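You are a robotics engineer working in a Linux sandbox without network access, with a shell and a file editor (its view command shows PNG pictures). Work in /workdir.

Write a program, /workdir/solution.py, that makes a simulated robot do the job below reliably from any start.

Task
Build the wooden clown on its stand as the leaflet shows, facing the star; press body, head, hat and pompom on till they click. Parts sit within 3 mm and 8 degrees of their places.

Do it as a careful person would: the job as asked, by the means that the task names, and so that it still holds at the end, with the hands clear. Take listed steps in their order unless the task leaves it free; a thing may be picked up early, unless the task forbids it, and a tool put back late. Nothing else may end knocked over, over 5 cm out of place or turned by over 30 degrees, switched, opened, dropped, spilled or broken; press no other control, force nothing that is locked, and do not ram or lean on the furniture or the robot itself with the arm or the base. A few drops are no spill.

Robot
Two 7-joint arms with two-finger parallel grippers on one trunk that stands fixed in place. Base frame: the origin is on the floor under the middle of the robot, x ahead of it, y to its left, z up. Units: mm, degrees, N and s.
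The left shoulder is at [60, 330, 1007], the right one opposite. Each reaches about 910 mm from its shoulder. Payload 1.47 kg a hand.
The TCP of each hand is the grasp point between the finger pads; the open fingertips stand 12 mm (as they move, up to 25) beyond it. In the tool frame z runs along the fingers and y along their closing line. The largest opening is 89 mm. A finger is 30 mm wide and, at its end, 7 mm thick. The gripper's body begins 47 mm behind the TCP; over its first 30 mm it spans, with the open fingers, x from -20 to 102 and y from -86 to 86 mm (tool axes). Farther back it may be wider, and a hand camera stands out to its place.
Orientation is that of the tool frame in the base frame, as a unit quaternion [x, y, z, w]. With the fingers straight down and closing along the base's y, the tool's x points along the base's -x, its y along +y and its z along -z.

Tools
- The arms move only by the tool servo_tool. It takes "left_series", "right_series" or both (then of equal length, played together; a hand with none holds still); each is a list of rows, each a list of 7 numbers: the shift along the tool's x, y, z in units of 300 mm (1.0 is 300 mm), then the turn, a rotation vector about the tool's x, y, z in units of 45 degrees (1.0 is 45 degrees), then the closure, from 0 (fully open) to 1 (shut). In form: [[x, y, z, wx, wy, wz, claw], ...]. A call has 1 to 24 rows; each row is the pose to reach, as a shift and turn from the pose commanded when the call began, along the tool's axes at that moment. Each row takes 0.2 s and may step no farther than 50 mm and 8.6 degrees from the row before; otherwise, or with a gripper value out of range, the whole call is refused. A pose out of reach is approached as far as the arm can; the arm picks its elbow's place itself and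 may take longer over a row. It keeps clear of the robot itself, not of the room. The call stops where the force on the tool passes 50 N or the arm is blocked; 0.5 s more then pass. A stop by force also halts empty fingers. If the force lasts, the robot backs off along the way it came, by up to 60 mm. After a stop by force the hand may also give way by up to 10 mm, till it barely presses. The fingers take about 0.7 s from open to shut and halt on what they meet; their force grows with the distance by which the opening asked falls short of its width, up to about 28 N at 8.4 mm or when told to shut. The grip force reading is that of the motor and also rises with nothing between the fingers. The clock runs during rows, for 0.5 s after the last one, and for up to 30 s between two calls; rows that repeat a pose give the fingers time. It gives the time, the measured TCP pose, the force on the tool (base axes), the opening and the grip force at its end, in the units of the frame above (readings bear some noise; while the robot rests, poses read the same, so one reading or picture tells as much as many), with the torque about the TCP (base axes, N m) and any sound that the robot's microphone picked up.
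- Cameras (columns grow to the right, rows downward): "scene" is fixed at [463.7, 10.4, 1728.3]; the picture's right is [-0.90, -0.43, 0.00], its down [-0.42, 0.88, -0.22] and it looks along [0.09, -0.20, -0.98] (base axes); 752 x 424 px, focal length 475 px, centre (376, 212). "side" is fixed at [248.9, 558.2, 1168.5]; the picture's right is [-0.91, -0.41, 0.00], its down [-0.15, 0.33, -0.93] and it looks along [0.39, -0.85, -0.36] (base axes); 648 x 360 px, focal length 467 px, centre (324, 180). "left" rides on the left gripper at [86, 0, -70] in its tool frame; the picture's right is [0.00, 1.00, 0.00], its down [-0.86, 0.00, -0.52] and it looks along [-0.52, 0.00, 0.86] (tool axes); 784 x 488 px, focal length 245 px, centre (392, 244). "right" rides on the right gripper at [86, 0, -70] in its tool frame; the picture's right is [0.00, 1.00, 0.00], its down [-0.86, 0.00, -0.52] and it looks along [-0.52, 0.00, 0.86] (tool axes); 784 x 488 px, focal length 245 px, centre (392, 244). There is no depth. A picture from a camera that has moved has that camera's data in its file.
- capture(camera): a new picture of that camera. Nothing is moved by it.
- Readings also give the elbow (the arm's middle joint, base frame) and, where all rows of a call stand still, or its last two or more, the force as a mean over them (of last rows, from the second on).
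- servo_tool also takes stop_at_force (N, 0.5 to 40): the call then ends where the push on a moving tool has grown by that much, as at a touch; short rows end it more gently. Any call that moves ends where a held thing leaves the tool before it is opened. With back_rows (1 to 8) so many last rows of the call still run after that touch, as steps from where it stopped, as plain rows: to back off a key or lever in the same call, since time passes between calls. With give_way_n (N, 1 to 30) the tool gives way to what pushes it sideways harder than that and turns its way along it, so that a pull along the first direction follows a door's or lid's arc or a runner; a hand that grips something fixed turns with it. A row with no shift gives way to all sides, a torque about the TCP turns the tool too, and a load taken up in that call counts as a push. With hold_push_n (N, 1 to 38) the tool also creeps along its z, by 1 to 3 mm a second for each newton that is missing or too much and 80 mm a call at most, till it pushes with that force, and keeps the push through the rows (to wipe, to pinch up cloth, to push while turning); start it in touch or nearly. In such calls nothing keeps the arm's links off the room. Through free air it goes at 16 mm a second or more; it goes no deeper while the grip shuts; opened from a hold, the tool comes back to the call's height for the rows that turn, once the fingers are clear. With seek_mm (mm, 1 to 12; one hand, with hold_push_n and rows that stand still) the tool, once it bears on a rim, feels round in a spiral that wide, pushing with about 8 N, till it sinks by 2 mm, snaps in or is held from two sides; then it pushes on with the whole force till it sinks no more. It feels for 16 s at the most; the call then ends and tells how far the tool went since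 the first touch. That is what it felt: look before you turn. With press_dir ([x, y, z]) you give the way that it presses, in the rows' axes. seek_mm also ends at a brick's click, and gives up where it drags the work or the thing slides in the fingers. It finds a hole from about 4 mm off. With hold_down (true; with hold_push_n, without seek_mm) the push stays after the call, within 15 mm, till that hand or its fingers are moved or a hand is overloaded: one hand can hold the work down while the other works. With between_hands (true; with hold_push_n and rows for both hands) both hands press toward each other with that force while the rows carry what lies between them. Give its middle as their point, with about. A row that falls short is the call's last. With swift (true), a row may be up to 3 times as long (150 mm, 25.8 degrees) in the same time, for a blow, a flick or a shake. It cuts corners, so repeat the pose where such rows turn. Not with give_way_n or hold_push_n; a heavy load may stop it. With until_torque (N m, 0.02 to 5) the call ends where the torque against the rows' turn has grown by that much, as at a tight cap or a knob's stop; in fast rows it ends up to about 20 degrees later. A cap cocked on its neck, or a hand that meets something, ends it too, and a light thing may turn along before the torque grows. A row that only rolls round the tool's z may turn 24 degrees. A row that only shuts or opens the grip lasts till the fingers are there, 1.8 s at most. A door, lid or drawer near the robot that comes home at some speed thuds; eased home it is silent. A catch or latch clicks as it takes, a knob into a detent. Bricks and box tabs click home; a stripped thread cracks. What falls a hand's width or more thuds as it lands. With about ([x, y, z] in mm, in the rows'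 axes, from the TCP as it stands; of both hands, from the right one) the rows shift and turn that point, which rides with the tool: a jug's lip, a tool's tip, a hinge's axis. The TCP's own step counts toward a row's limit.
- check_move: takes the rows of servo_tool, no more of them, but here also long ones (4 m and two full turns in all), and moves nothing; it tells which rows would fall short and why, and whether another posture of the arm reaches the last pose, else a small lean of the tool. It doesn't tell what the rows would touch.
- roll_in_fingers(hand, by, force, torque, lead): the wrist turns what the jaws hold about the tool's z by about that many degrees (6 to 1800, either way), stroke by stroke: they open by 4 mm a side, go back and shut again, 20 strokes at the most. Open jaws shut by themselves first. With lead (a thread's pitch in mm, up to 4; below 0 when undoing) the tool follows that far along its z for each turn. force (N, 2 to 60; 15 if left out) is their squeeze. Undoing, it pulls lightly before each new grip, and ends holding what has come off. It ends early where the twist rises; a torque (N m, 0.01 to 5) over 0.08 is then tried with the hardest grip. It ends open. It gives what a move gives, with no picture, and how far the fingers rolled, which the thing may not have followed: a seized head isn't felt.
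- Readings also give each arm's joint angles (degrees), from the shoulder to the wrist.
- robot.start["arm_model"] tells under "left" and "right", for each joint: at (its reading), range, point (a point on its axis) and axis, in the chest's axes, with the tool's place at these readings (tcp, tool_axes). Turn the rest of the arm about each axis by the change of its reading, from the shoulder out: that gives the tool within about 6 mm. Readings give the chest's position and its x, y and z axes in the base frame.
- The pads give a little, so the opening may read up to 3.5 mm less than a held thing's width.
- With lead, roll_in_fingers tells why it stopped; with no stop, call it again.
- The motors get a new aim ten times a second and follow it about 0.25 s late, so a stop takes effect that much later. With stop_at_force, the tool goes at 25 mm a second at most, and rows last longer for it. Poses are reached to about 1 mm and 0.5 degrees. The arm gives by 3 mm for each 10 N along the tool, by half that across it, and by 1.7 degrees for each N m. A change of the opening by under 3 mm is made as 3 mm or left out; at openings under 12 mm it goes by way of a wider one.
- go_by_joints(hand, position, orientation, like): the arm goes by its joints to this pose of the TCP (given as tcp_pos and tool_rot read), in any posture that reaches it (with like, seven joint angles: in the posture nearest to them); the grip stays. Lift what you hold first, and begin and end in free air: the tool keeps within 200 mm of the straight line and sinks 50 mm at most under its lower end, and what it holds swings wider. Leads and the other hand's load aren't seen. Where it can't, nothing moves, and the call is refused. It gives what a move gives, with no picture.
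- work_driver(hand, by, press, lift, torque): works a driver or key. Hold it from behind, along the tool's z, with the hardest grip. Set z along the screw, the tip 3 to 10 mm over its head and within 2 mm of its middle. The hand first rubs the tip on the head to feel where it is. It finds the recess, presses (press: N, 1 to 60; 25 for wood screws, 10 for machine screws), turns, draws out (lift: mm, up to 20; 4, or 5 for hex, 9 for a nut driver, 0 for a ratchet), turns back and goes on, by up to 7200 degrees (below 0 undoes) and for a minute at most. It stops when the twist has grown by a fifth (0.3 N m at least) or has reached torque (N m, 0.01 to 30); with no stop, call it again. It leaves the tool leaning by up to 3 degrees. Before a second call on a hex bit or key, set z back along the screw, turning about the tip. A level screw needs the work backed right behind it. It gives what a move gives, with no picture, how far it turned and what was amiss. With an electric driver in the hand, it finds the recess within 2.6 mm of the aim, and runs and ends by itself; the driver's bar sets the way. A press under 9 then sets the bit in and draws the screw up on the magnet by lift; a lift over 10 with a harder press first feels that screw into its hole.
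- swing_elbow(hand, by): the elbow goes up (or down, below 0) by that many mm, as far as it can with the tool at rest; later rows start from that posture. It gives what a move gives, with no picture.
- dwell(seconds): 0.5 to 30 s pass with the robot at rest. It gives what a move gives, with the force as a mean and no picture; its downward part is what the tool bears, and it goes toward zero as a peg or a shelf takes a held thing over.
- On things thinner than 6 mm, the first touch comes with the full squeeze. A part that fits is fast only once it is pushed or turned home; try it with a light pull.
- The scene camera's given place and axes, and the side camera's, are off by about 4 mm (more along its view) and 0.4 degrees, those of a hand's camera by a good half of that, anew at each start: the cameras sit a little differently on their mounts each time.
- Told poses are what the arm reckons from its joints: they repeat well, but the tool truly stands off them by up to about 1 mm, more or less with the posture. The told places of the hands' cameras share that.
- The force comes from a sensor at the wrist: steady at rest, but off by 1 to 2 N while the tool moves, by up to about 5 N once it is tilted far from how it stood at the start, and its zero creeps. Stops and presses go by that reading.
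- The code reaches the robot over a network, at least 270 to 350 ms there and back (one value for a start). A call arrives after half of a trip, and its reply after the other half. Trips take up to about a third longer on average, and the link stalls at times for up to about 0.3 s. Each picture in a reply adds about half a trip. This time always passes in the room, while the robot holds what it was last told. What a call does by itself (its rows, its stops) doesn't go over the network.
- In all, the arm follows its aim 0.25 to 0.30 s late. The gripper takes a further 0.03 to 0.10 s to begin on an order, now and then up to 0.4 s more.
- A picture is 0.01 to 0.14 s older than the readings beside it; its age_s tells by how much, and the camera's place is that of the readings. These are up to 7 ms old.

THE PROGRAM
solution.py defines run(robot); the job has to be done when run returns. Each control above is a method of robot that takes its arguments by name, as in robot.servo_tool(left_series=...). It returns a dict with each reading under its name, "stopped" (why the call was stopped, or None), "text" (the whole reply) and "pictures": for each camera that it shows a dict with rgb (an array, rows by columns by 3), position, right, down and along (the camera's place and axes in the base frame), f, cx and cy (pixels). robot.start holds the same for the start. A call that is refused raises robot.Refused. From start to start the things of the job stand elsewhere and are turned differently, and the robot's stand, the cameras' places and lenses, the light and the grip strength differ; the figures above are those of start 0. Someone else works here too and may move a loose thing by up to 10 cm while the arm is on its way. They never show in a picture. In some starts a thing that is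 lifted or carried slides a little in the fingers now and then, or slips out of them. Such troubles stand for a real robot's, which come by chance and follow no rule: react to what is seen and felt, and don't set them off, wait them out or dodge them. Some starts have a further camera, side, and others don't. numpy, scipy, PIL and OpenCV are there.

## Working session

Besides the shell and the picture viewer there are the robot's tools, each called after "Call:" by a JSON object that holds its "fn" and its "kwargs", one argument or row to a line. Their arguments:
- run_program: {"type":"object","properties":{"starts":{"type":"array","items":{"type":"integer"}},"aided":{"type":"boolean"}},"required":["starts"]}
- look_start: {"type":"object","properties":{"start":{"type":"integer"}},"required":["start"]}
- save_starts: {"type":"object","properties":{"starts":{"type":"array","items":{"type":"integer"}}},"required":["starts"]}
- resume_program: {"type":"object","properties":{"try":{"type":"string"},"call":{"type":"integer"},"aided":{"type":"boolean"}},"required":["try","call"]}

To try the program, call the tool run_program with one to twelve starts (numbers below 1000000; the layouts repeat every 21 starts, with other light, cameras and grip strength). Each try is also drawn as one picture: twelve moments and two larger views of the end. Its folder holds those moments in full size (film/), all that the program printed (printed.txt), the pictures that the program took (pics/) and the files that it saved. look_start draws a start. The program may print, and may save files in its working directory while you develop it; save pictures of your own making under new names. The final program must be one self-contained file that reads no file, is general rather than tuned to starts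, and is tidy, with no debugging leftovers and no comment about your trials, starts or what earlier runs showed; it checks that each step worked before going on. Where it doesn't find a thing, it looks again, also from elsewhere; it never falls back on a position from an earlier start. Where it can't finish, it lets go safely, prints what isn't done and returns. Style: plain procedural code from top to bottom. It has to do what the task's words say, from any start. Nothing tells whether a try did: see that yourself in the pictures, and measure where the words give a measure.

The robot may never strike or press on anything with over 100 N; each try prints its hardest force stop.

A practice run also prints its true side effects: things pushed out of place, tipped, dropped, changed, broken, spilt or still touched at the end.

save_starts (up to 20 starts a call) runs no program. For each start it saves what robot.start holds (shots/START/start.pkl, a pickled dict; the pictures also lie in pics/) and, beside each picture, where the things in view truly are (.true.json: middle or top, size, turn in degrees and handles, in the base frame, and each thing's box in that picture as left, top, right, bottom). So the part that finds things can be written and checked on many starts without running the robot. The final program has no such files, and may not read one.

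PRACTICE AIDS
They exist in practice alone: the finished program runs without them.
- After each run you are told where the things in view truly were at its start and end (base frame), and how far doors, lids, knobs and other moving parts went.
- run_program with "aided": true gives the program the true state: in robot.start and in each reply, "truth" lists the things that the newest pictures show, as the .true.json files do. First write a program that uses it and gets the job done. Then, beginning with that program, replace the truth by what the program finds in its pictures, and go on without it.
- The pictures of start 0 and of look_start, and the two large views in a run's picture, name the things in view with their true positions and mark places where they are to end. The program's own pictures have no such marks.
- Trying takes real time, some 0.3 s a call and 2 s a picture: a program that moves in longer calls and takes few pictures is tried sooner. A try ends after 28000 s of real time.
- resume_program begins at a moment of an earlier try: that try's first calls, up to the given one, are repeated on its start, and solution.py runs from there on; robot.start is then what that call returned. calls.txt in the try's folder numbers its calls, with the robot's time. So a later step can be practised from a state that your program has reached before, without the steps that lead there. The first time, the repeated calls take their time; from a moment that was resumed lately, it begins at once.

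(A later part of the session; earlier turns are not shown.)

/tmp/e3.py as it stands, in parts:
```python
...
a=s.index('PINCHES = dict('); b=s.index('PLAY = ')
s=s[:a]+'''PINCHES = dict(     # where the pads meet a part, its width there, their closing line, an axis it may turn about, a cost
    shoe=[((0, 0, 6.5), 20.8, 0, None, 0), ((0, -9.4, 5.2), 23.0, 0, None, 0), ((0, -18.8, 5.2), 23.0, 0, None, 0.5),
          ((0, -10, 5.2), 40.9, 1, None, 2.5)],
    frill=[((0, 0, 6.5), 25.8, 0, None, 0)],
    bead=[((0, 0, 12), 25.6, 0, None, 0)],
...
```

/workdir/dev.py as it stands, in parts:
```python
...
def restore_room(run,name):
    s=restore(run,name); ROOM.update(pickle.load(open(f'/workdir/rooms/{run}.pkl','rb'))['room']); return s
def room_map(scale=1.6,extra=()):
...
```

```bash
cd /workdir && cat src/c_vision2.py src/e_survey.py
```

```text
# ---------------------------------------------------------------- finding things

SEARCH_ORDER = ('rack', 'stand', 'balloon', 'body', 'head', 'ruff', 'hair', 'hat', 'shoe', 'shoe', 'arm', 'arm',
                'bead', 'bead', 'frill', 'frill', 'pompom')
SURE = dict(rack=1.3, stand=1.1, balloon=1.4, body=1.35, head=1.3, ruff=1.35, hair=1.45, hat=1.1, shoe=1.45, arm=1.35,
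            bead=1.1, frill=1.15, pompom=1.35)       # scores from which a find is beyond doubt
LYING = ('body', 'head', 'arm')
SLABS = ('stand', 'rack')
MAIN_COLOURS = dict(rack=[WOOD], stand=[DARK], balloon=[GREEN], body=[BLUE], head=[WHITE], ruff=[WHITE], hair=[RED],
                    hat=[BLUE, YELLOW, WOOD], shoe=[RED], arm=[YELLOW], bead=[BLUE, YELLOW, WOOD], frill=[WHITE], pompom=[WHITE, DARK])


def likeness(pictures, kind, poses):
    """How well a part at each of these poses agrees with the colours in and round its image."""
    model = MODELS[kind]
    points = apply(poses, model['probes']).astype(np.float32)
    normals = (model['normals'] @ np.swapaxes(poses[:, :3, :3], 1, 2)).astype(np.float32)
    main = MODELS['colours'][:, MAIN_COLOURS[kind]].sum(1)
    inner, inner_count, outer, outer_count = 0, 0.05, 0, 0.05
    for picture in pictures:
        facing = (unit(picture['pose'][:3, 3] - points) * normals).sum(-1)
        index, seen = index_at(picture, points)
        weight = seen * np.maximum(facing, 0) * model['weights']
        agreement = MODELS['colours'][index, model['colours']]
        if len(MAIN_COLOURS[kind]) > 1:
            agreement = 0.4 * agreement + 0.6 * main[index]
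        inner = inner + (weight * (agreement - 0.7 * MODELS['colours'][index, TABLE])).sum(1)
        inner_count = inner_count + weight.sum(1)
        index, seen = index_at(picture, points + (3 + 4 * (kind in SLABS)) * normals)
        weight = seen * (np.abs(facing) < 0.3) * model['weights']
        outer = outer + (weight * (main[index] - 0.5 * MODELS['colours'][index, TABLE])).sum(1)
        outer_count = outer_count + weight.sum(1)
    middles = apply(poses, model['middle'][None])[:, 0]
    on_table = (middles[:, 0] > ROOM['front'] - 10) & (edge_gap(middles) > 3)
    return np.where(on_table, inner / inner_count - 0.5 * outer / outer_count, -1)


def ground(points):
    """The height at which things rest below some points: on the table, the stand's plate or the rack."""
    height = np.full(points.shape[:-1], ROOM['top'])
    for thing in known_things():
        if thing['kind'] in SLABS:
            size = MODELS[thing['kind']]['pieces'][0]['corners'].max(0)
            local = (points - thing['pose'][:3, 3]) @ thing['pose'][:3, :2]
            height[(np.abs(local) < size[:2] - 1.5).all(-1)] = ROOM['top'] + size[2]
    return height


def set_on_table(kind, rotations, middles, lifts=0.0, anywhere=False):
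    """Poses with these rotations, the part's middle over these spots and its lowest point on the table or ground."""
    model = MODELS[kind]
    poses = frame(middles - rotations @ model['middle'], rotations)
    hull = apply(poses, model['hull'])
    poses[..., 2, 3] += lifts + ((ground(hull) if anywhere else ROOM['top']) - hull[..., 2]).max(-1)
    return poses


def view_past(picture, things, anywhere):
    """A picture without some known things; in a search anywhere, the bare plate and rack count as table."""
    bodies, index = list(picture['hands']), picture['index']
    for thing in things:
        pieces = MODELS[thing['kind']]['pieces']
        if anywhere and thing['kind'] in SLABS:
            bare = MODELS['colours'][index, pieces[0]['colours'][0]] > 0.4
            bare &= ~uncovered(picture, [(pieces[:1], thing['pose'])])
            index, pieces = np.where(bare, colour_index(np.full(3, 128)), index), pieces[1:]
        bodies.append((pieces, thing['pose']))
    return dict(picture, index=index, clear=uncovered(picture, bodies))


def likely_spots(pictures, kind, height, near, reach, anywhere):
    """Places over the table where the pictures agree on a part's main colours."""
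    spots = np.mgrid[ROOM['front']:880:4, ROOM['wall']:280:4, height:height + 1].reshape(3, -1).T
    spots = spots[(length(spots[:, :2] - near[:2]) < reach) & (edge_gap(spots) > 6)]
    spots[:, 2] += (ground(spots) - ROOM['top']) * anywhere
    votes, views = np.zeros(len(spots)), 0.7
    for picture in pictures:
        index, seen = index_at(picture, spots)
        votes, views = votes + seen * MODELS['colours'][index][:, MAIN_COLOURS[kind]].sum(1), views + seen
    votes, found = votes / views, []
    while len(votes) and votes.max() > 0.2 and len(found) < 40:
        around = length(spots - spots[votes.argmax()])
        close = around < MODELS[kind]['radius']
        found.append(np.average(spots[close], 0, votes[close] ** 3))
        votes[(length(spots - found[-1]) < 0.8 * MODELS[kind]['radius']) | (around < 6)] = 0
    return found


def scatter(kind, spot, rests, count):
    """Rotations and middles of a part resting anyhow near a spot."""
    return (turn('Z', RNG.uniform(0, 360, count)) @ rests[RNG.integers(len(rests), size=count)],
            spot + RNG.normal(0, 0.15 * MODELS[kind]['radius'], (count, 3)))


def anneal(pictures, kind, spot, rests, anywhere):
    """The pose near a spot that best agrees with the pictures: one of rest, unless the part may be leaning."""
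    model, leaning = MODELS[kind], anywhere or kind in ('arm', 'balloon')
    count = 150 if len(rests) > 1 else 80
    rotations, middles = scatter(kind, spot, rests, count)
    lifts = np.full(count, 2.0 * (kind == 'balloon'))
    for scale in np.geomspace(1, 0.1, 12 if len(rests) > 1 else 8):
        poses = set_on_table(kind, rotations, middles, lifts, anywhere)
        scores = likeness(pictures, kind, poses)
        best = np.argsort(-scores)[np.arange(count) % max(2, int(count * 0.2 * scale))]
        fresh = np.arange(count) >= 2
        free = (RNG.random(count) < 0.4) * fresh * leaning
        swings = RNG.normal(0, 20 * scale, (count, 3)) * np.c_[free, free, fresh]
        swings[:, 2] += 180 * fresh * (RNG.random(count) < 0.1)
        rotations = from_vector(swings * [1, 1, 0]) @ turn('Z', swings[:, 2]) @ rotations[best]
        middles = middles[best] + RNG.normal(0, (2 + 0.12 * model['radius']) * scale, (count, 3)) * fresh[:, None]
        lifts = np.maximum(0, lifts[best] + RNG.normal(0, 4 * scale, count) * free)
    return poses[scores.argmax()], scores.max()


def clearance(thing):
    """How high a thing's lowest point is over the ground."""
    hull = apply(thing['pose'], MODELS[thing['kind']]['hull'])
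    return (hull[:, 2] - (ROOM['top'] if thing['kind'] in SLABS else ground(hull))).min()


def leeway_at_rest(thing):
    """A thing that stands flat on the ground is kept so; any other may lie anyhow."""
    standing = abs(thing['pose'][2, 2]) > 0.9999 and abs(clearance(thing)) < 1.5
    return (np.eye(3), (5, 5, 0.2), (0.05, 0.05, 15)) if standing else (np.eye(3), (5, 5, 2), (10, 10, 15))


def spin_to_marks(pictures, thing, around):
    """Turns a head or an arm about its axis if its marks agree far better with the pictures then; tells if so.

    The thing gets 'marked', how clearly the marks were seen where they belong.
    """
    model, (colour, axis) = MODELS[thing['kind']], SPINS[thing['kind']]
    angles = (np.arange(0, 360, 6.0) + 180) % 360 - 180
    poses = thing['pose'] @ axis @ frame(rotation=turn('Z', angles)) @ invert(axis)
    points, facings = apply(poses, model['marks']), model['facings'] @ np.swapaxes(poses[:, :3, :3], 1, 2)
    plain = [piece for piece in model['pieces'] if colour not in piece['colours']]
    votes = np.zeros(len(angles))
    for picture in pictures:
        eye = picture['pose'][:3, 3]
        index, seen = index_at(picture, points)
        weights = seen * np.maximum(0, (unit(eye - points) * facings).sum(-1))
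        shown = np.nonzero(weights)
        if len(shown[0]):
            bodies = bodies_in(picture, around) + [(plain, thing['pose'])]
            depth, met = first_hits(eye, unit(points[shown] - eye), bodies)
            alike = np.array([piece is not None and colour in piece['colours'] for piece in met])
            weights[shown] *= (depth > length(points[shown] - eye) - 1.5) & ~alike
            closeness = min(1, 160 / length(centre_of(thing) - eye))
            votes += 5 * closeness * (weights * (MODELS['colours'][index, colour] - 0.35)).mean(1)
    best = (votes - np.abs(angles) / 1000).argmax()
    best = best * (votes[best] > votes[0] + 0.25)
    if best: log('  spin', thing['kind'], 'by %.0f votes %.2f against %.2f' % (angles[best], votes[best], votes[0]))  # DEV
    DEV['votes'] = votes  # DEV
    thing.update(pose=poses[best], marked=votes[best])
    return best > 0


def turn_to_tufts(pictures, thing, around, margin):
    """Turns the pompom about its middle if its tufts, bald cap and hole agree better with the pictures; tells if so."""
    axis, count = thing['pose'][:3, 2], 700
    middle = thing['pose'][:3, 3] + 7.5 * axis
    heights = np.linspace(-1, 1, count)
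    ways = np.r_[[axis], turn('ZY', 137.5 * np.arange(count), np.degrees(np.arccos(heights)))[:, :, 2]]
    tufted = np.interp(ways @ ways.T, (-0.85, -0.72, -0.45, -0.1), (0, -1, -1, 1))
    votes = np.zeros(len(ways))
    for picture in pictures:
        eye, points = picture['pose'][:3, 3], middle + 8.2 * ways
        scale = picture['f'] / project(picture, middle)[1]
        facing = (unit(eye - points) * ways).sum(1)
        seen = index_at(picture, points)[1] & (facing > 0.15)
        seen &= first_hits(eye, unit(points - eye), bodies_in(picture, around))[0] > length(points - eye)
        if (seen & (facing > 0.4)).sum() < 25:
            continue
        grey = np.log(picture['rgb'].mean(2) + 10)
        blurs = [cv2.GaussianBlur(grey, (0, 0), size * scale) for size in (0.5, 1.0, 2.6)]
        speckle = cv2.GaussianBlur(np.abs(grey - blurs[0]), (0, 0), 0.6 * scale)
        column, row = np.where(seen[:, None], project(picture, points)[0], 0).astype(int).T
        weights = seen * np.clip(facing - 0.35, 0, 0.4)
        speckle = np.log(speckle[row, column] + 1e-3)
        speckle = np.clip(speckle - np.percentile(speckle[weights > 0], 75) + 0.55, -0.5, 0.5)
        closeness = min(1, scale / 2) ** 2
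        votes += closeness * tufted @ (weights * speckle) / 15
        column, row = np.where(seen[:, None], project(picture, middle + 7.2 * ways)[0], 0).astype(int).T
        pitted = seen * np.minimum(facing, 0.6) * np.clip(((blurs[2] - blurs[1])[row, column] - 0.12) * 8, -1.2, 2)
        votes += closeness * pitted[(ways @ ways.T).argmin(1)]
    best = votes.argmax() * (votes.max() > 2 * max(votes[0], 0) + margin)
    if best: log('  tufts by %.0f votes %.2f against %.2f' % (angle_between(axis, ways[best]), votes[best], votes[0]))  # DEV
    DEV['votes'] = votes, ways  # DEV
    thing['pose'] = frame(middle, swing_between(axis, ways[best])) @ shifted(thing['pose'], -middle)
    return best > 0


def refine(pictures, thing, around, reaches=(6, 4, 3, 2, 2), anchor=None, leeway=None):
    """Fits a single thing to the pictures and scores it."""
    fit(pictures, [thing], [leeway or leeway_at_rest(thing)], around, reaches, anchor)
    if thing['kind'] in SPINS and spin_to_marks(pictures, thing, around):
        fit(pictures, [thing], [leeway or leeway_at_rest(thing)], around, reaches, anchor)
    thing['score'] = likeness(pictures, thing['kind'], thing['pose'][None])[0] + thing['support']
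    return thing


def best_spin(pictures, thing, around, rests):
    """Tries turns about a thing's middle that mainly move its small features, and keeps the best fit."""
    kind, angles = thing['kind'], np.arange(0, 360, 8.0)
    for _ in range(2 if len(rests) > 1 else int(kind in (*SLABS, 'shoe'))):
        axes = thing['pose'][:3, :3]
        spins = [turn('Z', [180]) @ axes]
        if len(rests) > 1:
            spins += [axes @ turn(axis, angles) @ turn('Y', flip) for axis in 'XZ' for flip in (0, 180)]
            spins += [scatter(kind, 0, rests, 500)[0]]
        spins = np.concatenate(spins)
        spins = spins[angle_between(spins[:, :, 1], axes[:, 1]) > 15]
        poses = frame(centre_of(thing) - spins @ MODELS[kind]['middle'], spins)
        rival = refine(pictures, dict(kind=kind, pose=poses[likeness(pictures, kind, poses).argmax()]), around)
        if rival['score'] < thing['score']:
            break
        thing = rival
    return thing


def settle(pictures, thing, around):
    """Lays a find flat on the ground if it nearly lies so.  A shoe's outline tells which way up it is."""
    kind, axes = thing['kind'], thing['pose'][:3, :3]
    if abs(axes[2, 2]) < 0.94 or kind in ('arm', 'balloon'):
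        return thing
    flats = []
    for over in (0, 180)[:1 + (kind == 'shoe')]:
        turned = axes @ turn('Y', over)
        up = np.sign(turned[2, 2]) * UP
        turned = swing_between(turned[:, 2], up) @ turned
        flat = dict(kind=kind, pose=set_on_table(kind, turned, centre_of(thing), anywhere=True))
        flats.append(refine(pictures, flat, around))
    flat = max(flats, key=lambda flat: flat['support'] + 0.015 * flat['pose'][2, 2])
    log('  settle', kind, 'tilt %.0f support %.2f score %.2f ->' % (angle_between(axes[:, 2], UP), thing['support'], thing['score']), ['%.0f %.2f %.2f' % (f['pose'][2, 2], f['support'], f['score']) for f in flats])  # DEV
    return flat if flat['support'] > thing['support'] - 0.07 and flat['score'] > thing['score'] - 0.25 else thing


def look_for(pictures, kind, around, near=np.zeros(3), reach=np.inf, anywhere=False, seeds=5):
    """The best find of a part among things already known, or None.  A part that may be anywhere may lie anyhow."""
    model = MODELS[kind]
    views = [view_past(picture, around, anywhere) for picture in pictures]
    rests = model['rests'] if anywhere or kind in LYING else np.eye(3)[None]
    main = model['probes'][np.isin(model['colours'], MAIN_COLOURS[kind])]
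    height = np.percentile(apply(set_on_table(kind, rests, np.zeros(3)), main)[..., 2], 60)
    spots, finds = [], []
    for spot in likely_spots(views, kind, height, near, reach, anywhere):
        close = sorted((view for view in views if within(view, project(view, spot)[0], 15)),
                       key=lambda view: project(view, spot)[1])[:7]
        if close:
            poses = set_on_table(kind, *scatter(kind, spot, rests, 30), anywhere=anywhere)
            spots.append((likeness(close, kind, poses).max(), spot, close))
    spots.sort(key=lambda spot: -spot[0])
    candidates = [(*anneal(close, kind, spot, rests, anywhere), close) for _, spot, close in spots[:seeds]]
    candidates.sort(key=lambda candidate: -candidate[1])
    for pose, score, close in candidates[:4]:
        if score < max(0.15, candidates[0][1] - 0.3):
            break
        thing = refine(close, dict(kind=kind, pose=pose), around)
        if thing['support'] > 0.3:
            thing = best_spin(close, thing, around, rests)
            thing = settle(close, thing, around) if anywhere else thing
        finds.append(thing)
    for thing in finds: log('  candidate', kind, centre_of(thing), 'tilt %.0f score %.2f support %.2f' % (angle_between(thing['pose'][:3, 2], UP), thing['score'], thing['support']))  # DEV
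    return max(finds, key=lambda thing: thing['score'], default=None)
# ---------------------------------------------------------------- survey

SURVEY_VIEWS = {       # TCP, azimuth, tilt and roll: varied enough to calibrate the cameras
    'right': [((560, -340, 905), 0, 25, 0), ((620, -300, 905), 0, 8, -75), ((710, -330, 905), -5, 40, 0),
              ((620, -190, 905), 5, 68, 0), ((700, -120, 905), 18, 35, 0), ((580, -170, 905), 0, 8, 75)],
    'left': [((560, 190, 905), -5, 25, 0), ((620, 150, 905), -10, 8, -75), ((710, 160, 905), -10, 40, 0),
             ((610, 40, 905), -15, 68, 0), ((700, -10, 905), -25, 35, 0), ((570, 20, 905), -20, 8, 75)]}
PARKING = {'right': frame((400, -330, 1090), aim(5, 20)), 'left': frame((420, 380, 1080), aim(0, 20))}


def park(hand):
    """Takes an empty hand out of the way, after the other one if that hems it in; a load stays over the table."""
    arm, other = ARMS[hand], ARMS[OTHER[hand]]
    if arm['load'] is None and np.abs(arm['joints'] - arm['parked']).max() > 15:
        try:
            travel(hand, arm['parked'])
        except NoWay:
            aside = inverse(OTHER[hand], frame((560, other['pivots'][0][1], 950), other['pose'][:3, :3]), other['joints'])
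            travel(OTHER[hand], other['parked'] if other['load'] is None else aside[0][0])
            travel(hand, arm['parked'])


def measure_room(pictures):
    """Finds the table's front edge, the wall at its right and the foot of the leaflets."""
    xs, ys = np.arange(400, 920, 2.0), np.arange(-800, 300, 2.0)
    spots = np.stack(np.broadcast_arrays(xs[:, None], ys, ROOM['top']), -1)
    votes, views = 0, 1e-9
    for picture in pictures:
        index, seen = index_at(picture, spots)
        weight = seen / project(picture, spots)[1] ** 2
        votes, views = votes + weight * MODELS['colours'][index, TABLE], views + weight
    table = cv2.morphologyEx((votes / views > 0.5).astype(np.uint8), cv2.MORPH_OPEN, np.ones((7, 7)))
    count, labels, sizes, _ = cv2.connectedComponentsWithStats(table)
    table = labels == 1 + sizes[1:, cv2.CC_STAT_AREA].argmax() if count > 1 else table
    wide = np.flatnonzero(table.sum(0) > 50)
    if len(wide) < 120:
        return
    ends = ndimage.grey_closing(xs[::-1][table[::-1].argmax(0)][wide], 41)
    ends = np.maximum(ndimage.grey_erosion(ends, 15), np.median(ends) - 45)
    ROOM.update(wall=ys[wide[0]] - 2, front=np.median(xs[table[:, wide].argmax(0)]) - 8, leaflet=(ys[wide], ends))


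def measure_clutter(pictures):
    """Fills with points the space over the table that no picture shows to be empty or taken by a known thing."""
    cells = np.moveaxis(np.mgrid[ROOM['front'] + 15:850:4, ROOM['wall'] + 15:400:4, 4:120:4], 0, -1) + ROOM['top'] * UP
    empty, views = 0, 0
    for picture in pictures:
        known = ~uncovered(picture, bodies_in(picture, THINGS)[2:])
        plain = (MODELS['colours'][picture['index'], TABLE] > 0.5) | (cv2.dilate(np.uint8(known), np.ones((4, 4))) > 0)
        free, seen = index_at(dict(picture, index=plain), cells)
        eye = picture['pose'][:3, 3]
        behind = eye + (cells - eye) * ((eye[2] - ROOM['top']) / np.maximum(eye[2] - cells[..., 2:], 1))
        seen &= free | ((behind[..., 0] > ROOM['front'] + 12) & (room_gap(behind + 10 * UP) > 7))
        empty, views = empty + (free & seen), views + seen
    full = empty < 0.15 * views + 0.5 * (views < 6)
    full[..., 0] = ndimage.binary_opening(full[..., 0] & (views[..., 0] > 1), np.ones((2, 2)))
    for level in range(1, full.shape[2]):
        below = full[..., level - 1]
        full[..., level] &= below | ndimage.binary_dilation(below) & (views[..., level] > 2)
    ROOM['clutter'] = cells[full & ~ndimage.binary_erosion(full, border_value=1)]


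def blind_costs(eyes, target, things):
    """For each place of an eye, a cost for how much of some things near a spot, and of their marks, is hidden."""
    costs = np.zeros(len(eyes))
    near = [thing for thing in known_things() if length(centre_of(thing) - target) < 150]
    hands = [(hand_pieces(ARMS[hand]['opening']), ARMS[hand]['pose']) for hand in HANDS if ARMS[hand]['load']]
    for thing in things:
        model = MODELS[thing['kind']]
        bodies = hands + [(MODELS[other['kind']]['core'], other['pose']) for other in near if other is not thing]
        points = apply(thing['pose'], model['points'])
        for point in points[np.argsort(length(points - target))[:240:40]]:
            hidden = first_hits(point, unit(eyes - point), bodies)[0] < length(eyes - point)
            costs += hidden * (1 if thing is things[0] else 1 / len(things))
        if 'marks' in model and thing is things[0]:
            shown, bodies = 0, bodies + [(model['core'], thing['pose'])]
            for point, facing in zip(apply(thing['pose'], model['marks'][:10]), model['facings'] @ thing['pose'][:3, :3].T):
                ways = unit(eyes - point)
                shown += np.maximum(0, ways @ facing) * (first_hits(point, ways, bodies)[0] > length(eyes - point))
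            costs += 4 * np.maximum(0, 1 - shown / 2)
    return costs


def best_looks(hand, looks, target, ideal, things, apart, coming):
    """The best ten of some looks at a spot for which the arm is free, and its postures.

    A look is the azimuth and slope of the line of sight, the camera's roll, its range, and where it shows the spot.
    """
    azimuths, slopes, rolls, ranges, right, down = looks.T
    sights = unit(np.c_[right, down, np.ones(len(looks))])
    axes = aim(azimuths, slopes, rolls)
    ways, eyes = axes[:, :, 2], target - axes[:, :, 2] * ranges[:, None]
    poses = frame(eyes, axes @ swing_between(sights, UP)) @ invert(CAMERA_MOUNT)
    heights = room_gap(apply(poses, hand_points(FULL_OPENING)[::25])).min(1)
    joints, reached = inverse(hand, poses)
    costs = (angle_between(ways, ideal) / 25 + ranges / 40 + np.maximum(0, 55 - heights) / 30 + 2 * strain(joints)
             + np.abs(joints - ARMS[hand]['joints']).max(1) / 120 + blind_costs(eyes, target, things))
    for picture in apart:
        costs += np.maximum(0, 65 - angle_between(ways, target - picture['pose'][:3, 3])) / 12
    order, obstacles, free = np.argsort(costs), all_obstacles(), []
    order = order[(reached & (heights > 18) & (poses[:, 0, 3] > 340))[order]]
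    while len(order) and len(free) < 10:
        batch, order = order[:30], order[30:]
        for posture in [None, *coming]:
            batch = batch[free_gaps(hand, joints[batch], obstacles, posture) > 18] if len(batch) else batch
        free += list(batch)
    DEV['vantages'] = [(costs[i], ranges[i], slopes[i], azimuths[i]) for i in free[:3]] + DEV['vantages'] if len(looks) < 1000 else [(costs[i], ranges[i], slopes[i], azimuths[i]) for i in free]  # DEV
    return looks[free[:10]], joints[free[:10]]


def vantages(hand, target, ideal, *wishes, count=1200):
    """Free postures from which a hand's camera looks at a spot about along an ideal direction, the best first."""
    spread = RNG.choice([1, 3], count)
    ways = unit(ideal) + RNG.normal(0, 0.22, (count, 3)) * spread[:, None]
    low, high = (-360, 0, -360, 105, -0.35, -0.45), (360, 110, 360, 300, 0.35, 0.05)
    looks = np.c_[heading(ways), angle_between(ways, -UP), RNG.uniform(-180, 180, count),
                  RNG.uniform(105, 150 + 50 * spread), RNG.uniform(low[4:], high[4:], (count, 2))]
    looks, rough = best_looks(hand, looks, target, ideal, *wishes)
    if not len(looks):
        return []
    nearby = np.resize(looks, (400, 6)) + RNG.normal((0, 0, 0, -25, 0, 0), (8, 8, 15, 30, 0.12, 0.12), (400, 6))
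    return [*best_looks(hand, np.r_[looks, np.clip(nearby, low, high)], target, ideal, *wishes)[1][:3], *rough]


def watch(hand, target, ideal, things, apart, coming=()):
    """Takes a picture that shows a spot and some things well, and not as other pictures do.

    The place stays free when the other arm takes some coming postures.
    """
    postures = vantages(hand, target, ideal, things, apart, coming)
    for i, posture in enumerate(postures):
        try:
            travel(hand, posture, 40 + 5 * i)
        except NoWay:
            continue
        log('watch', hand, 'no. %d cost %.1f range %.0f slope %.0f azimuth %.0f' % (i, *DEV['vantages'][i]))  # DEV
        return snapshot(hand)
    raise NoWay('the %s hand finds no place to look from' % hand)


def sweep(jitter=0.0):
    """Pictures of the whole table from high up."""
    pictures = []
    for hand in HANDS:
        park(OTHER[hand])
        for position, azimuth, tilt, roll in SURVEY_VIEWS[hand]:
            for rise in (0, 50, 100):
                spot = np.maximum(position + RNG.uniform(-jitter, jitter, 3), (0, ROOM['wall'] + 175, 0))
                pose = frame(spot + rise * UP, aim(azimuth, tilt, roll))
                joints, reached = inverse(hand, pose)
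                if reached[0] and free_gaps(hand, joints, all_obstacles())[0] > 10:
                    travel(hand, joints[0])
                    pictures.append(snapshot(hand))
                    break
        park(hand)
    return pictures


def take_stock(pictures):
    """Looks for everything; what is not found for certain counts as lost."""
    for thorough in (False, True):
        for kind in SEARCH_ORDER:
            if sum(thing['kind'] == kind for thing in THINGS) < SEARCH_ORDER.count(kind):
                thing = look_for(pictures, kind, THINGS, seeds=12 if thorough else 4)
                if thing and thing['score'] > SURE[kind] - 0.2 * thorough:
                    THINGS.append(thing)


def survey(start):
    """Looks the table over with both hands: calibrates their cameras, measures the room and finds the things."""
    ROOM.update(top=740.0, front=490.0, wall=-480.0, leaflet=([0], [845.0]),
                clutter=np.mgrid[490:850:25, -600:400:25, 860:861].reshape(3, -1).T)
    scene = picture_from(start['pictures']['scene'])
    develop(scene, table_colour([scene]))
    measure_room([scene])
    for hand in HANDS:
        ARMS[hand]['parked'] = inverse(hand, PARKING[hand])[0][0]
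    park(HANDS[1])
    pictures = sweep()
    study(pictures)


def study(pictures):
    for hand in HANDS:
        ARMS[hand]['table'] = table_colour([picture for picture in pictures if picture['hand'] == hand])
    for picture in pictures:
        develop(picture, ARMS[picture['hand']]['table'])
    fit(pictures, [], [], reaches=(16, 10, 6, 3, 2), calibrate=True)
    measure_room(pictures)
    take_stock(pictures)
    marks = [thing for thing in THINGS if thing['kind'] in ('stand', 'bead', 'hat', 'shoe', 'body')]
    fit(pictures, marks, [leeway_at_rest(thing) for thing in marks], [thing for thing in THINGS if all(
        thing is not mark for mark in marks)], (3, 2, 2), calibrate=True)
    measure_clutter(pictures)
    for kind in SEARCH_ORDER:
        if sum(thing['kind'] == kind for thing in THINGS) < SEARCH_ORDER.count(kind):
            THINGS.append(dict(kind=kind, pose=None, lost=True, score=0))
    log('room', ROOM['front'], ROOM['wall'], ROOM['leaflet'][1].min(), 'clutter', len(ROOM['clutter']), 'found', len(known_things()), ' '.join('%s %.2f' % (t['kind'], t['score']) for t in THINGS))  # DEV
```

```bash
cd /workdir && cat dev.py | head -90; cat lg; ls runs | tail -14; ls rooms
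```

```text
import sys,glob,json,pickle,time,os
for m in sorted(glob.glob('/workdir/src/*.py')): exec(compile(open(m).read(),m,'exec'))
from PIL import Image
DEV['out']=sys.stdout
np.set_printoptions(precision=2,suppress=True,linewidth=220)
KIND={'doll stand':'stand','clown shoe':'shoe','ankle frill':'frill','striped leg bead':'bead','clown body':'body','clown arm':'arm','neck ruff':'ruff','clown head':'head','yarn hair ring':'hair','clown hat':'hat','pompom':'pompom','wooden balloon':'balloon'}
build_models(); build_colour_table(); ROOM['top']=740.
def sheet(ims,cols,out='/tmp/a.png'):
    h,w=ims[0].shape[:2]
    W=np.zeros((h*((len(ims)+cols-1)//cols),w*cols,3),np.uint8)
    for k,i in enumerate(ims): W[(k//cols)*h:(k//cols+1)*h,(k%cols)*w:(k%cols+1)*w]=i
    Image.fromarray(W).save(out)
def show(pic,things,around=(),half=None,size=360,ctr=None,label=''):
    P=centre_of(things[0]) if ctr is None else ctr
    half=half or MODELS[things[0]['kind']]['radius']*1.25+3
    uv,d=project(pic,P); r=half*pic['f']/d; k=size/2/r
    A=np.array([[1/k,0,uv[0]-r-.5+.5/k],[0,1/k,uv[1]-r-.5+.5/k]])
    im=np.clip(cv2.warpAffine(pic['rgb']*[1.05,1.15,1.2],A,(size,size),flags=cv2.INTER_CUBIC|cv2.WARP_INVERSE_MAP),0,255).astype(np.uint8)
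    for t in things:
        line=outline(pic,MODELS[t['kind']]['pieces'],t['pose'],bodies_in(pic,[o for o in [*things,*around] if o is not t]))
        if line is None: continue
        off,fitn=find_edges(pic,line,2)
        for p,n,o,f in zip(line['pixels'],line['normals'],off*line['coarse'],fitn):
            a=(p-uv+r)*k; b=(p+n*o-uv+r)*k
            cv2.circle(im,(int(a[0]),int(a[1])),1,(255,0,255),-1)
            if f>0.12: cv2.line(im,(int(a[0]),int(a[1])),(int(b[0]),int(b[1])),(0,255,0),1)
    if label: cv2.putText(im,label,(3,14),0,0.45,(0,0,0),3); cv2.putText(im,label,(3,14),0,0.45,(255,255,255),1)
    return im
def classes(pic):
    pal=np.array([(90,120,140),(255,255,255),(20,20,20),(255,0,0),(0,60,255),(255,255,0),(200,130,60),(0,220,100)],float)
    P=MODELS['colours'][pic['index']]
    im=P@pal+(1-P.sum(2,keepdims=True))*[255,0,255]
    im[~pic['clear']]*=0.6
    return im.clip(0,255).astype(np.uint8)
def oldpic(f,h='right',corr=None,table=None):
    c=json.load(open(f.replace('.png','.json')))
    T=frame(c['position'],Rotation.from_matrix(np.array([c['right'],c['down'],c['along']]).T).as_matrix())
    hands=[]
    for k in HANDS:
        tool=T@invert(CAMERA_MOUNT) if k==h else frame(c[k+'_tcp_pos'],Rotation.from_quat(c[k+'_tool_rot']).as_matrix())
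        hands.append((hand_pieces(c[k+'_width'])[:10 if k==h else 99],tool))
    p=dict(raw=np.array(Image.open(f).convert('RGB')),pose=T if corr is None else T@corr,f=c['f'],centre=np.array([c['cx'],c['cy']],float),hand=h,hands=hands,doubt=0.4,truth=c.get('truth',[]),name=f)
    develop(p,table_colour([p]) if table is None else table)
    return p
def loadpic(f,table=None):
    s=pickle.load(open(f.replace('.png','.pkl'),'rb'))
    p=dict(raw=np.array(Image.open(f.replace('.pkl','.png')).convert('RGB')),told=s['told'],pose=s['pose'],f=s['f'],centre=s['centre'],hand=s['hand'],doubt=0.4,truth=s['truth'],name=f,state=s,
      hands=[(hand_pieces(s['arms'][h]['opening'])[:10 if h==s['hand'] else None],s['arms'][h]['pose']) for h in HANDS])
    if table is None: table=s['arms'][s['hand']]['table']
    if table is not None: develop(p,table)
    return p
def loadsurvey(run,cal=True):
    n=int(run.split('start')[-1])%21
    load_arms(pickle.load(open(f'/workdir/shots/{n%20}/start.pkl','rb')))
    ps=[loadpic(f) for f in sorted(glob.glob(f'/workdir/runs/{run}/p0*.png'))[:12]]
    ROOM.update(top=740.0, front=490.0, wall=-480.0, leaflet=([0],[845.0]), clutter=np.zeros((0, 3)))
    for h in HANDS: ARMS[h]['table']=table_colour([p for p in ps if p['hand']==h])
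    for p in ps: develop(p,ARMS[p['hand']]['table'])
    for h in HANDS: ARMS[h]['mount']=np.eye(4)
    for p in ps: p['pose']=p['told']
    if cal:
        fit(ps,[],[],reaches=(16,10,6,3,2),calibrate=True)
        measure_room(ps)
    truth={}
    for p in ps:
        for t in p['truth'] or []: truth[(t['name'],tuple(t['centre']))]=t
    return ps,[dict(t,kind=KIND[t['name']]) for t in truth.values() if t['name'] in KIND]
RUNS=['007_start2','007_start13','008_start7','008_start8','008_start10','008_start11','008_start14']
def mvec(h): return np.r_[ARMS[h]['mount'][:3,3],to_vector(ARMS[h]['mount'][:3,:3])]
def truepose(t,sign=1):
    R=turn('ZX',t['yaw'],sign*t['tilt']); k=t['kind']
    return frame(np.array(t['centre'])-R@MODELS[k]['box'],R)
def load12(run,pat):
    ps=[]
    for f in sorted(glob.glob(f'/workdir/runs/{run}_start12/{pat}.png')):
        p=oldpic(f,table=TABLE12); p['told']=p['pose']; p['pose']=p['told']@ARMS['right']['mount']
        p['truth']=[dict(t,kind=KIND[t['name']]) for t in p['truth'] if t['name'] in KIND]
        ps.append(p)
    return ps
def init12():
    global TABLE12
    load_arms(pickle.load(open('/workdir/shots/12/start.pkl','rb')))
    TABLE12=table_colour([oldpic(f) for f in glob.glob('/workdir/runs/004_start12/*_0.png')])
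    ps=load12('004','*_0')[:8]
    fit(ps,[],[],reaches=(16,10,6,3,2),calibrate=True)
def loadclose(run):
    """survey + close pictures, things from truth; returns list of scenes (pictures, thing, around)"""
    ps,tr=loadsurvey(run)
    things=[dict(kind=t['kind'],pose=truepose(t),truth=t) for t in tr]
    for f in sorted(glob.glob(f'/workdir/runs/{run}/p0*.png'))[12:]:
#!/bin/bash
# lg RUN [level] [from] [to] : compact view of a dev log. level 0: key events; 1: + fits; 2: all
f=runs/$1/log.txt; lv=${2:-0}; a=${3:-0}; b=${4:-99999}
awk -v a=$a -v b=$b -F'[][|]' '{ if ($0 ~ /^\[[0-9]+\|/) t=$2+0; if (t>=a && t<=b) print }' $f | case $lv in
0) grep -E "\] (==|SETBACK|EXCEPTION|SEAT|pressed|STOPPED|HEARD|found again)|^[^[]" | sed -E 's/width [0-9.]+//; s/size \[[^]]*\] //; s/  +/ /g' | cut -c1-170;;
1) grep -v -E "\] (hop|picture|  candidate|glide|watch|refused|  rival|  settle)" | sed -E 's/spread \[.*//; s/  +/ /g' | cut -c1-230;;
*) sed -E 's/  +/ /g' | cut -c1-260;;
esac
016_start3
016_start4
016_start7
016_start8
017_start10
017_start11
017_start14
017_start15
017_start16
017_start17
017_start18
017_start19
017_start20
017_start5
015_start0.pkl
015_start1.pkl
015_start10.pkl
015_start12.pkl
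015_start2.pkl
015_start3.pkl
015_start4.pkl
015_start5.pkl
015_start6.pkl
015_start7.pkl
015_start8.pkl
015_start9.pkl
016_start10.pkl
016_start11.pkl
016_start20.pkl
016_start7.pkl
017_start14.pkl
017_start15.pkl
017_start16.pkl
017_start17.pkl
017_start18.pkl
017_start19.pkl
```

```bash
cd /workdir && ./lg 017_start16 0 | cut -c1-220 | head -70
```

```text
[99|45] == shoe pick right tilt 0 
[146|45] == shoe mount right tilt 0 
[188|49] SEAT shoe side 0.6 height 0.1 tilt 0.7 spin 0.5 None TRUE [14.9 -9.7 21. ] tilt 0 yaw 1
[188|50] == shoe pick left tilt 0 
[212|51] == shoe mount left tilt 0 
[256|55] SEAT shoe side 0.2 height 0.2 tilt 1.2 spin -0.2 None TRUE [-15.2 -10.4 21. ] tilt 0 yaw 2
[336|64] found again frill [ 645.1 -346.8 743.9] score 1.26 <err [ 0.1 0.3 -0.1] tilt 0/0 yaw 0>
[336|65] == frill pick left tilt 15 
[353|65] == frill mount left tilt 15 
[398|70] SEAT frill side 0.7 height 0.1 tilt 0.4 spin 0.0 None TRUE [-15. -0.3 31. ] tilt 0 yaw 86
[398|71] == frill pick right tilt 15 
[425|72] == frill mount right tilt 15 
[469|75] SEAT frill side 0.6 height -0.1 tilt 1.2 spin 0.0 None TRUE [14. 0.2 31. ] tilt 0 yaw -124
[469|84] == bead pick right tilt 15 
[504|84] == bead mount right tilt 15 
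[547|89] SEAT bead side 0.6 height -0.2 tilt 0.8 spin 0.0 None TRUE [15.1 -0.7 47. ] tilt 0 yaw 117
[547|91] == bead pick left tilt 15 
[577|92] == bead mount left tilt 15 
[627|97] SEAT bead side 0.5 height -0.2 tilt 0.8 spin 0.0 None TRUE [-15. -0.3 47. ] tilt 0 yaw -122
[627|111] == body pick right tilt 0 
[668|112] == body pass left tilt 15 
[702|115] == body mount left tilt 15 
[751|119] HEARD snap
[751|119] pressed F [-1.9 1.5 6.4] moved [-0.4 0.5 -1.1] asked [-0.3 0.4 -6.6] CLICK
[756|120] SEAT body side 0.1 height -0.2 tilt 0.2 spin -0.0 None TRUE [ 0. 0. 97.] tilt 0 yaw 0
[786|135] == arm shove right tilt 27 width None
[832|138] found again arm [ 799.9 -150.4 748.1] score 1.67 <err [ 0.4 0.1 -0.6] tilt 162/162 yaw -0>
[850|144] == arm pick right tilt 46 
[871|144] == arm pass left tilt 60 
[898|148] == arm mount left tilt 60 
[954|153] SEAT arm side 0.4 height 0.4 tilt 4.0 spin -1.0 None TRUE [-38.2 0.7 100. ] tilt 5 yaw 179
[989|199] == balloon pick right tilt 41 
[1038|199] == balloon mount right tilt 45 
[1087|203] SEAT balloon side 2.8 height 1.9 tilt 11.6 spin 0.0 None TRUE [-107.4 -137.9 61. ] tilt 12 yaw 99
[1087|225] == arm shove right tilt 53 width None
[1162|229] found again arm [745.3 0.3 747.2] score 1.52 <err [-0.1 -0.3 -1.5] tilt 162/162 yaw -0>
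[1195|251] SETBACK no hand gets at the arm
[1195|266] SETBACK no hand gets at the arm
[1195|283] SETBACK no hand gets at the arm
[1195|300] SETBACK no hand gets at the arm
[1195|320] SETBACK no hand gets at the arm
[1195|338] SETBACK no hand gets at the arm
[1195|368] == balloon pick right tilt 36 
[1252|368] == balloon mount right tilt 45 
[1296|375] SETBACK the balloon missed its peg
[1319|379] SEAT shoe side 0.4 height 0.0 tilt 0.6 spin 0.9 None TRUE [ 15. -10.7 20. ] tilt 0 yaw 1
[1319|379] SEAT shoe side 0.2 height 0.5 tilt 0.7 spin 1.3 None TRUE [-15.2 -10.4 20. ] tilt 0 yaw 1
[1319|380] SEAT arm side 1.1 height -0.0 tilt 3.3 spin 0.8 None TRUE [-38.2 0.7 100. ] tilt 5 yaw 179
[1319|380] == balloon mount right tilt 45 
[1395|393] SEAT balloon side 0.5 height 2.3 tilt 4.6 spin 0.0 sits askew TRUE [-133.2 19.5 61. ] tilt 5 yaw 140
[1416|394] SEAT balloon side 0.6 height 2.9 tilt 4.6 spin 0.0 sits askew TRUE [-133.2 19.5 61. ] tilt 5 yaw 140
[1474|398] SEAT balloon side 0.6 height 2.2 tilt 1.1 spin 0.0 None TRUE [-131.9 16.6 62. ] tilt 1 yaw 140
[1474|415] SETBACK no hand gets at the arm
[1474|436] SETBACK no hand gets at the arm
[1474|455] SETBACK no hand gets at the arm
[1474|474] SETBACK no hand gets at the arm
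[1474|489] SETBACK no hand gets at the arm
[1474|505] SETBACK no hand gets at the arm
[1518|529] == balloon pick right tilt 44 
[1551|530] == balloon mount right tilt 45 
[1591|534] SEAT balloon side 2.4 height 2.5 tilt 12.6 spin 0.0 sits askew TRUE [-134.4 -58.9 61. ] tilt 12 yaw -118
[1616|535] SEAT balloon side 2.0 height 2.5 tilt 12.5 spin 0.0 sits askew TRUE [-134.4 -58.9 61. ] tilt 12 yaw -118
[1663|541] SEAT balloon side 2.0 height 2.5 tilt 17.5 spin 0.0 sits askew TRUE [-113.8 -65.2 59. ] tilt 17 yaw -128
[1712|546] SEAT balloon side 2.0 height 2.7 tilt 17.5 spin 0.0 None TRUE [-135.5 -46. 59. ] tilt 17 yaw -129
[1712|551] SETBACK no hand gets at the arm
[1712|556] SETBACK no hand gets at the arm
[1712|561] SETBACK no hand gets at the arm
[1712|568] SETBACK no hand gets at the arm
[1712|574] SETBACK no hand gets at the arm
[1712|581] SETBACK no hand gets at the arm
```

```bash
cd /workdir && sed -n 90,200p dev.py | cut -c1-260; ./lg 017_start16 1 1087 1200 | cut -c1-200 | head -40; grep picture runs/017_start16/log.txt | awk -F'[][|]' '$2>1080 && $2<1200' | cut -c1-80
```

```text
    for f in sorted(glob.glob(f'/workdir/runs/{run}/p0*.png'))[12:]:
        p=loadpic(f); p['pose']=p['told']@ARMS[p['hand']]['mount']; ps.append(p)
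    for t in things:
        t['pics']=[p for p in ps if any(x['name']==t['truth']['name'] and x['centre']==t['truth']['centre'] for x in p['truth']) and within(p,project(p,centre_of(t))[0],10) and project(p,centre_of(t))[1]<230]
        t['pics'].sort(key=lambda p:(p['state']['tag']!=t['kind'],project(p,centre_of(t))[1]))
    return ps,things
def boxc(t): return apply(t['pose'],MODELS[t['kind']]['box'][None])[0]
def restore(run,name):
    """state at a picture"""
    n=int(run.split('start')[-1])%21
    load_arms(pickle.load(open(f'/workdir/shots/{n%20}/start.pkl','rb')))
    s=pickle.load(open(f'/workdir/runs/{run}/{name}.pkl','rb'))
    ROOM.update(s['room'],clutter=np.zeros((0,3))); THINGS[:]=[dict(t) for t in s['things']]
    for h in HANDS:
        ARMS[h].update({k:v for k,v in s['arms'][h].items() if v is not None}); ARMS[h]['parked']=inverse(h,PARKING[h])[0][0]
        ARMS[h]['load']=None if s['loads'][h] is None else THINGS[s['loads'][h]]
        ARMS[h].setdefault('width',ARMS[h]['opening'])
    DEV['truth']=s['truth']
    return s
def pics(run,*ns): return [loadpic(f'/workdir/runs/{run}/p{n:03d}.png') for n in ns]
def restore_room(run,name):
    s=restore(run,name); ROOM.update(pickle.load(open(f'/workdir/rooms/{run}.pkl','rb'))['room']); return s
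def room_map(scale=1.6,extra=()):
    im=np.full((int(480*scale),int(1000*scale),3),255,np.uint8)
    def px(p): return np.c_[(400-p[:,1])*scale,(920-p[:,0])*scale].astype(int)
    def dots(p,c):
        for (u,v),cc in zip(px(p),np.broadcast_to(c,(len(p),3))): cv2.circle(im,(u,v),2,tuple(map(int,cc)),-1)
    c=ROOM['clutter']; c=c[np.argsort(c[:,2])]; dots(c,np.c_[np.clip((c[:,2]-740)*2.2,0,255),0*c[:,2]+120,255-np.clip((c[:,2]-740)*2.2,0,255)])
    dots(points_of(known_things()),(0,0,0))
    ys=np.arange(-600,400,2.); dots(np.c_[np.interp(ys,*ROOM['leaflet']),ys],(0,200,0))
    for p,c in extra: dots(p,c)
    return im
[1087|203] fitted balloon 0.05/203 <err [-1.7 8.5 -1.9] tilt 1/12 yaw 0> stand 0.80/38 <err [ 0. -0.3 -0.8] tilt 0/0 yaw 0> rack 0.91/189 
[1087|203] hanging support 0.92 against 0.05 <err [ 0.7 0. -1.7] tilt 12/12 yaw 0>
[1087|203] SEAT balloon side 2.8 height 1.9 tilt 11.6 spin 0.0 None TRUE [-107.4 -137.9 61. ] size [27.0, 27.0, 115.0] tilt 12 yaw 99
[1087|223] shove 85.0 75.0 right cost 8.5
[1087|225] == arm shove right tilt 53 width None
[1119|225] route right by [0, np.int32(66), np.int32(1)] of 140 tries 1
[1124|225] still there? arm support 0.88 of 105 moved [-0.2 0.1 -0. ] [0.5 0.1 0.4] <err [ 0.5 -0.9 -0.6] tilt 137/136 yaw 0>
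[1148|226] route left by [0, np.int32(45), np.int32(1)] of 54 tries 4
[1154|227] route left by [0, np.int32(39), np.int32(1)] of 57 tries 5
[1162|227] spin arm by -72 votes 0.82 against -0.05
[1162|229] spin arm by 30 votes -0.00 against -0.39
[1162|229] spin arm by 78 votes 0.04 against -0.59
[1162|229] found again arm [745.3 0.3 747.2] score 1.52 <err [-0.1 -0.3 -1.5] tilt 162/162 yaw -0>
[1162|230] route left by [0, np.int32(2), np.int32(48), np.int32(1)] of 54 tries 7
[1176|231] route left by [0, np.int32(16), np.int32(5), np.int32(1)] of 53 tries 17
[1184|232] route left by [0, np.int32(19), np.int32(10), np.int32(1)] of 58 tries 17
[1195|233] spin arm by 108 votes 1.18 against -0.89
[1195|234] spin arm by 60 votes 0.00 against -0.40
[1195|235] inspected arm score 1.49 <err [-0.5 -0.8 -1.7] tilt 162/162 yaw -1>
[1195|251] SETBACK no hand gets at the arm
[1195|266] SETBACK no hand gets at the arm
[1195|283] SETBACK no hand gets at the arm
[1195|300] SETBACK no hand gets at the arm
[1195|320] SETBACK no hand gets at the arm
[1195|338] SETBACK no hand gets at the arm
[1195|358] move balloon {82: np.float64(9.285531005247476), 10: np.float64(inf)}
[1195|368] plan balloon right total 0.4 first 0.4 grips 227 94
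[1195|368] == balloon pick right tilt 36 width 26.7
[1082|202] picture p150 right balloon mount
[1082|203] picture p151 left balloon mount
[1087|203] picture p152 right balloon mount
[1087|203] picture p153 left balloon mount
[1124|225] picture p154 right arm shove
[1148|226] picture p155 left arm shove
[1154|226] picture p156 left arm shove
[1162|227] picture p157 left arm shove
[1176|230] picture p158 left arm shove
[1184|231] picture p159 left arm shove
[1195|232] picture p160 left arm shove
```

```bash
cd /workdir && cat > /tmp/t1.py <<'E'
from dev import *
s=restore_room('017_start16','p160')
ims=[np.array(Image.open(f'runs/017_start16/p{n}.png').convert('RGB')) for n in (154,158)]
m=room_map(1.568)
Image.fromarray(np.r_[np.concatenate(ims,1),m[:,:1568]][:, :]).save('/tmp/a.png')
E
./py /tmp/t1.py 2>&1 | tail -3; cat py
```

```text
#!/bin/bash
OMP_NUM_THREADS=1 OPENBLAS_NUM_THREADS=1 PYTHONPATH=$PYTHONPATH:/workdir exec python3 "$@"
```

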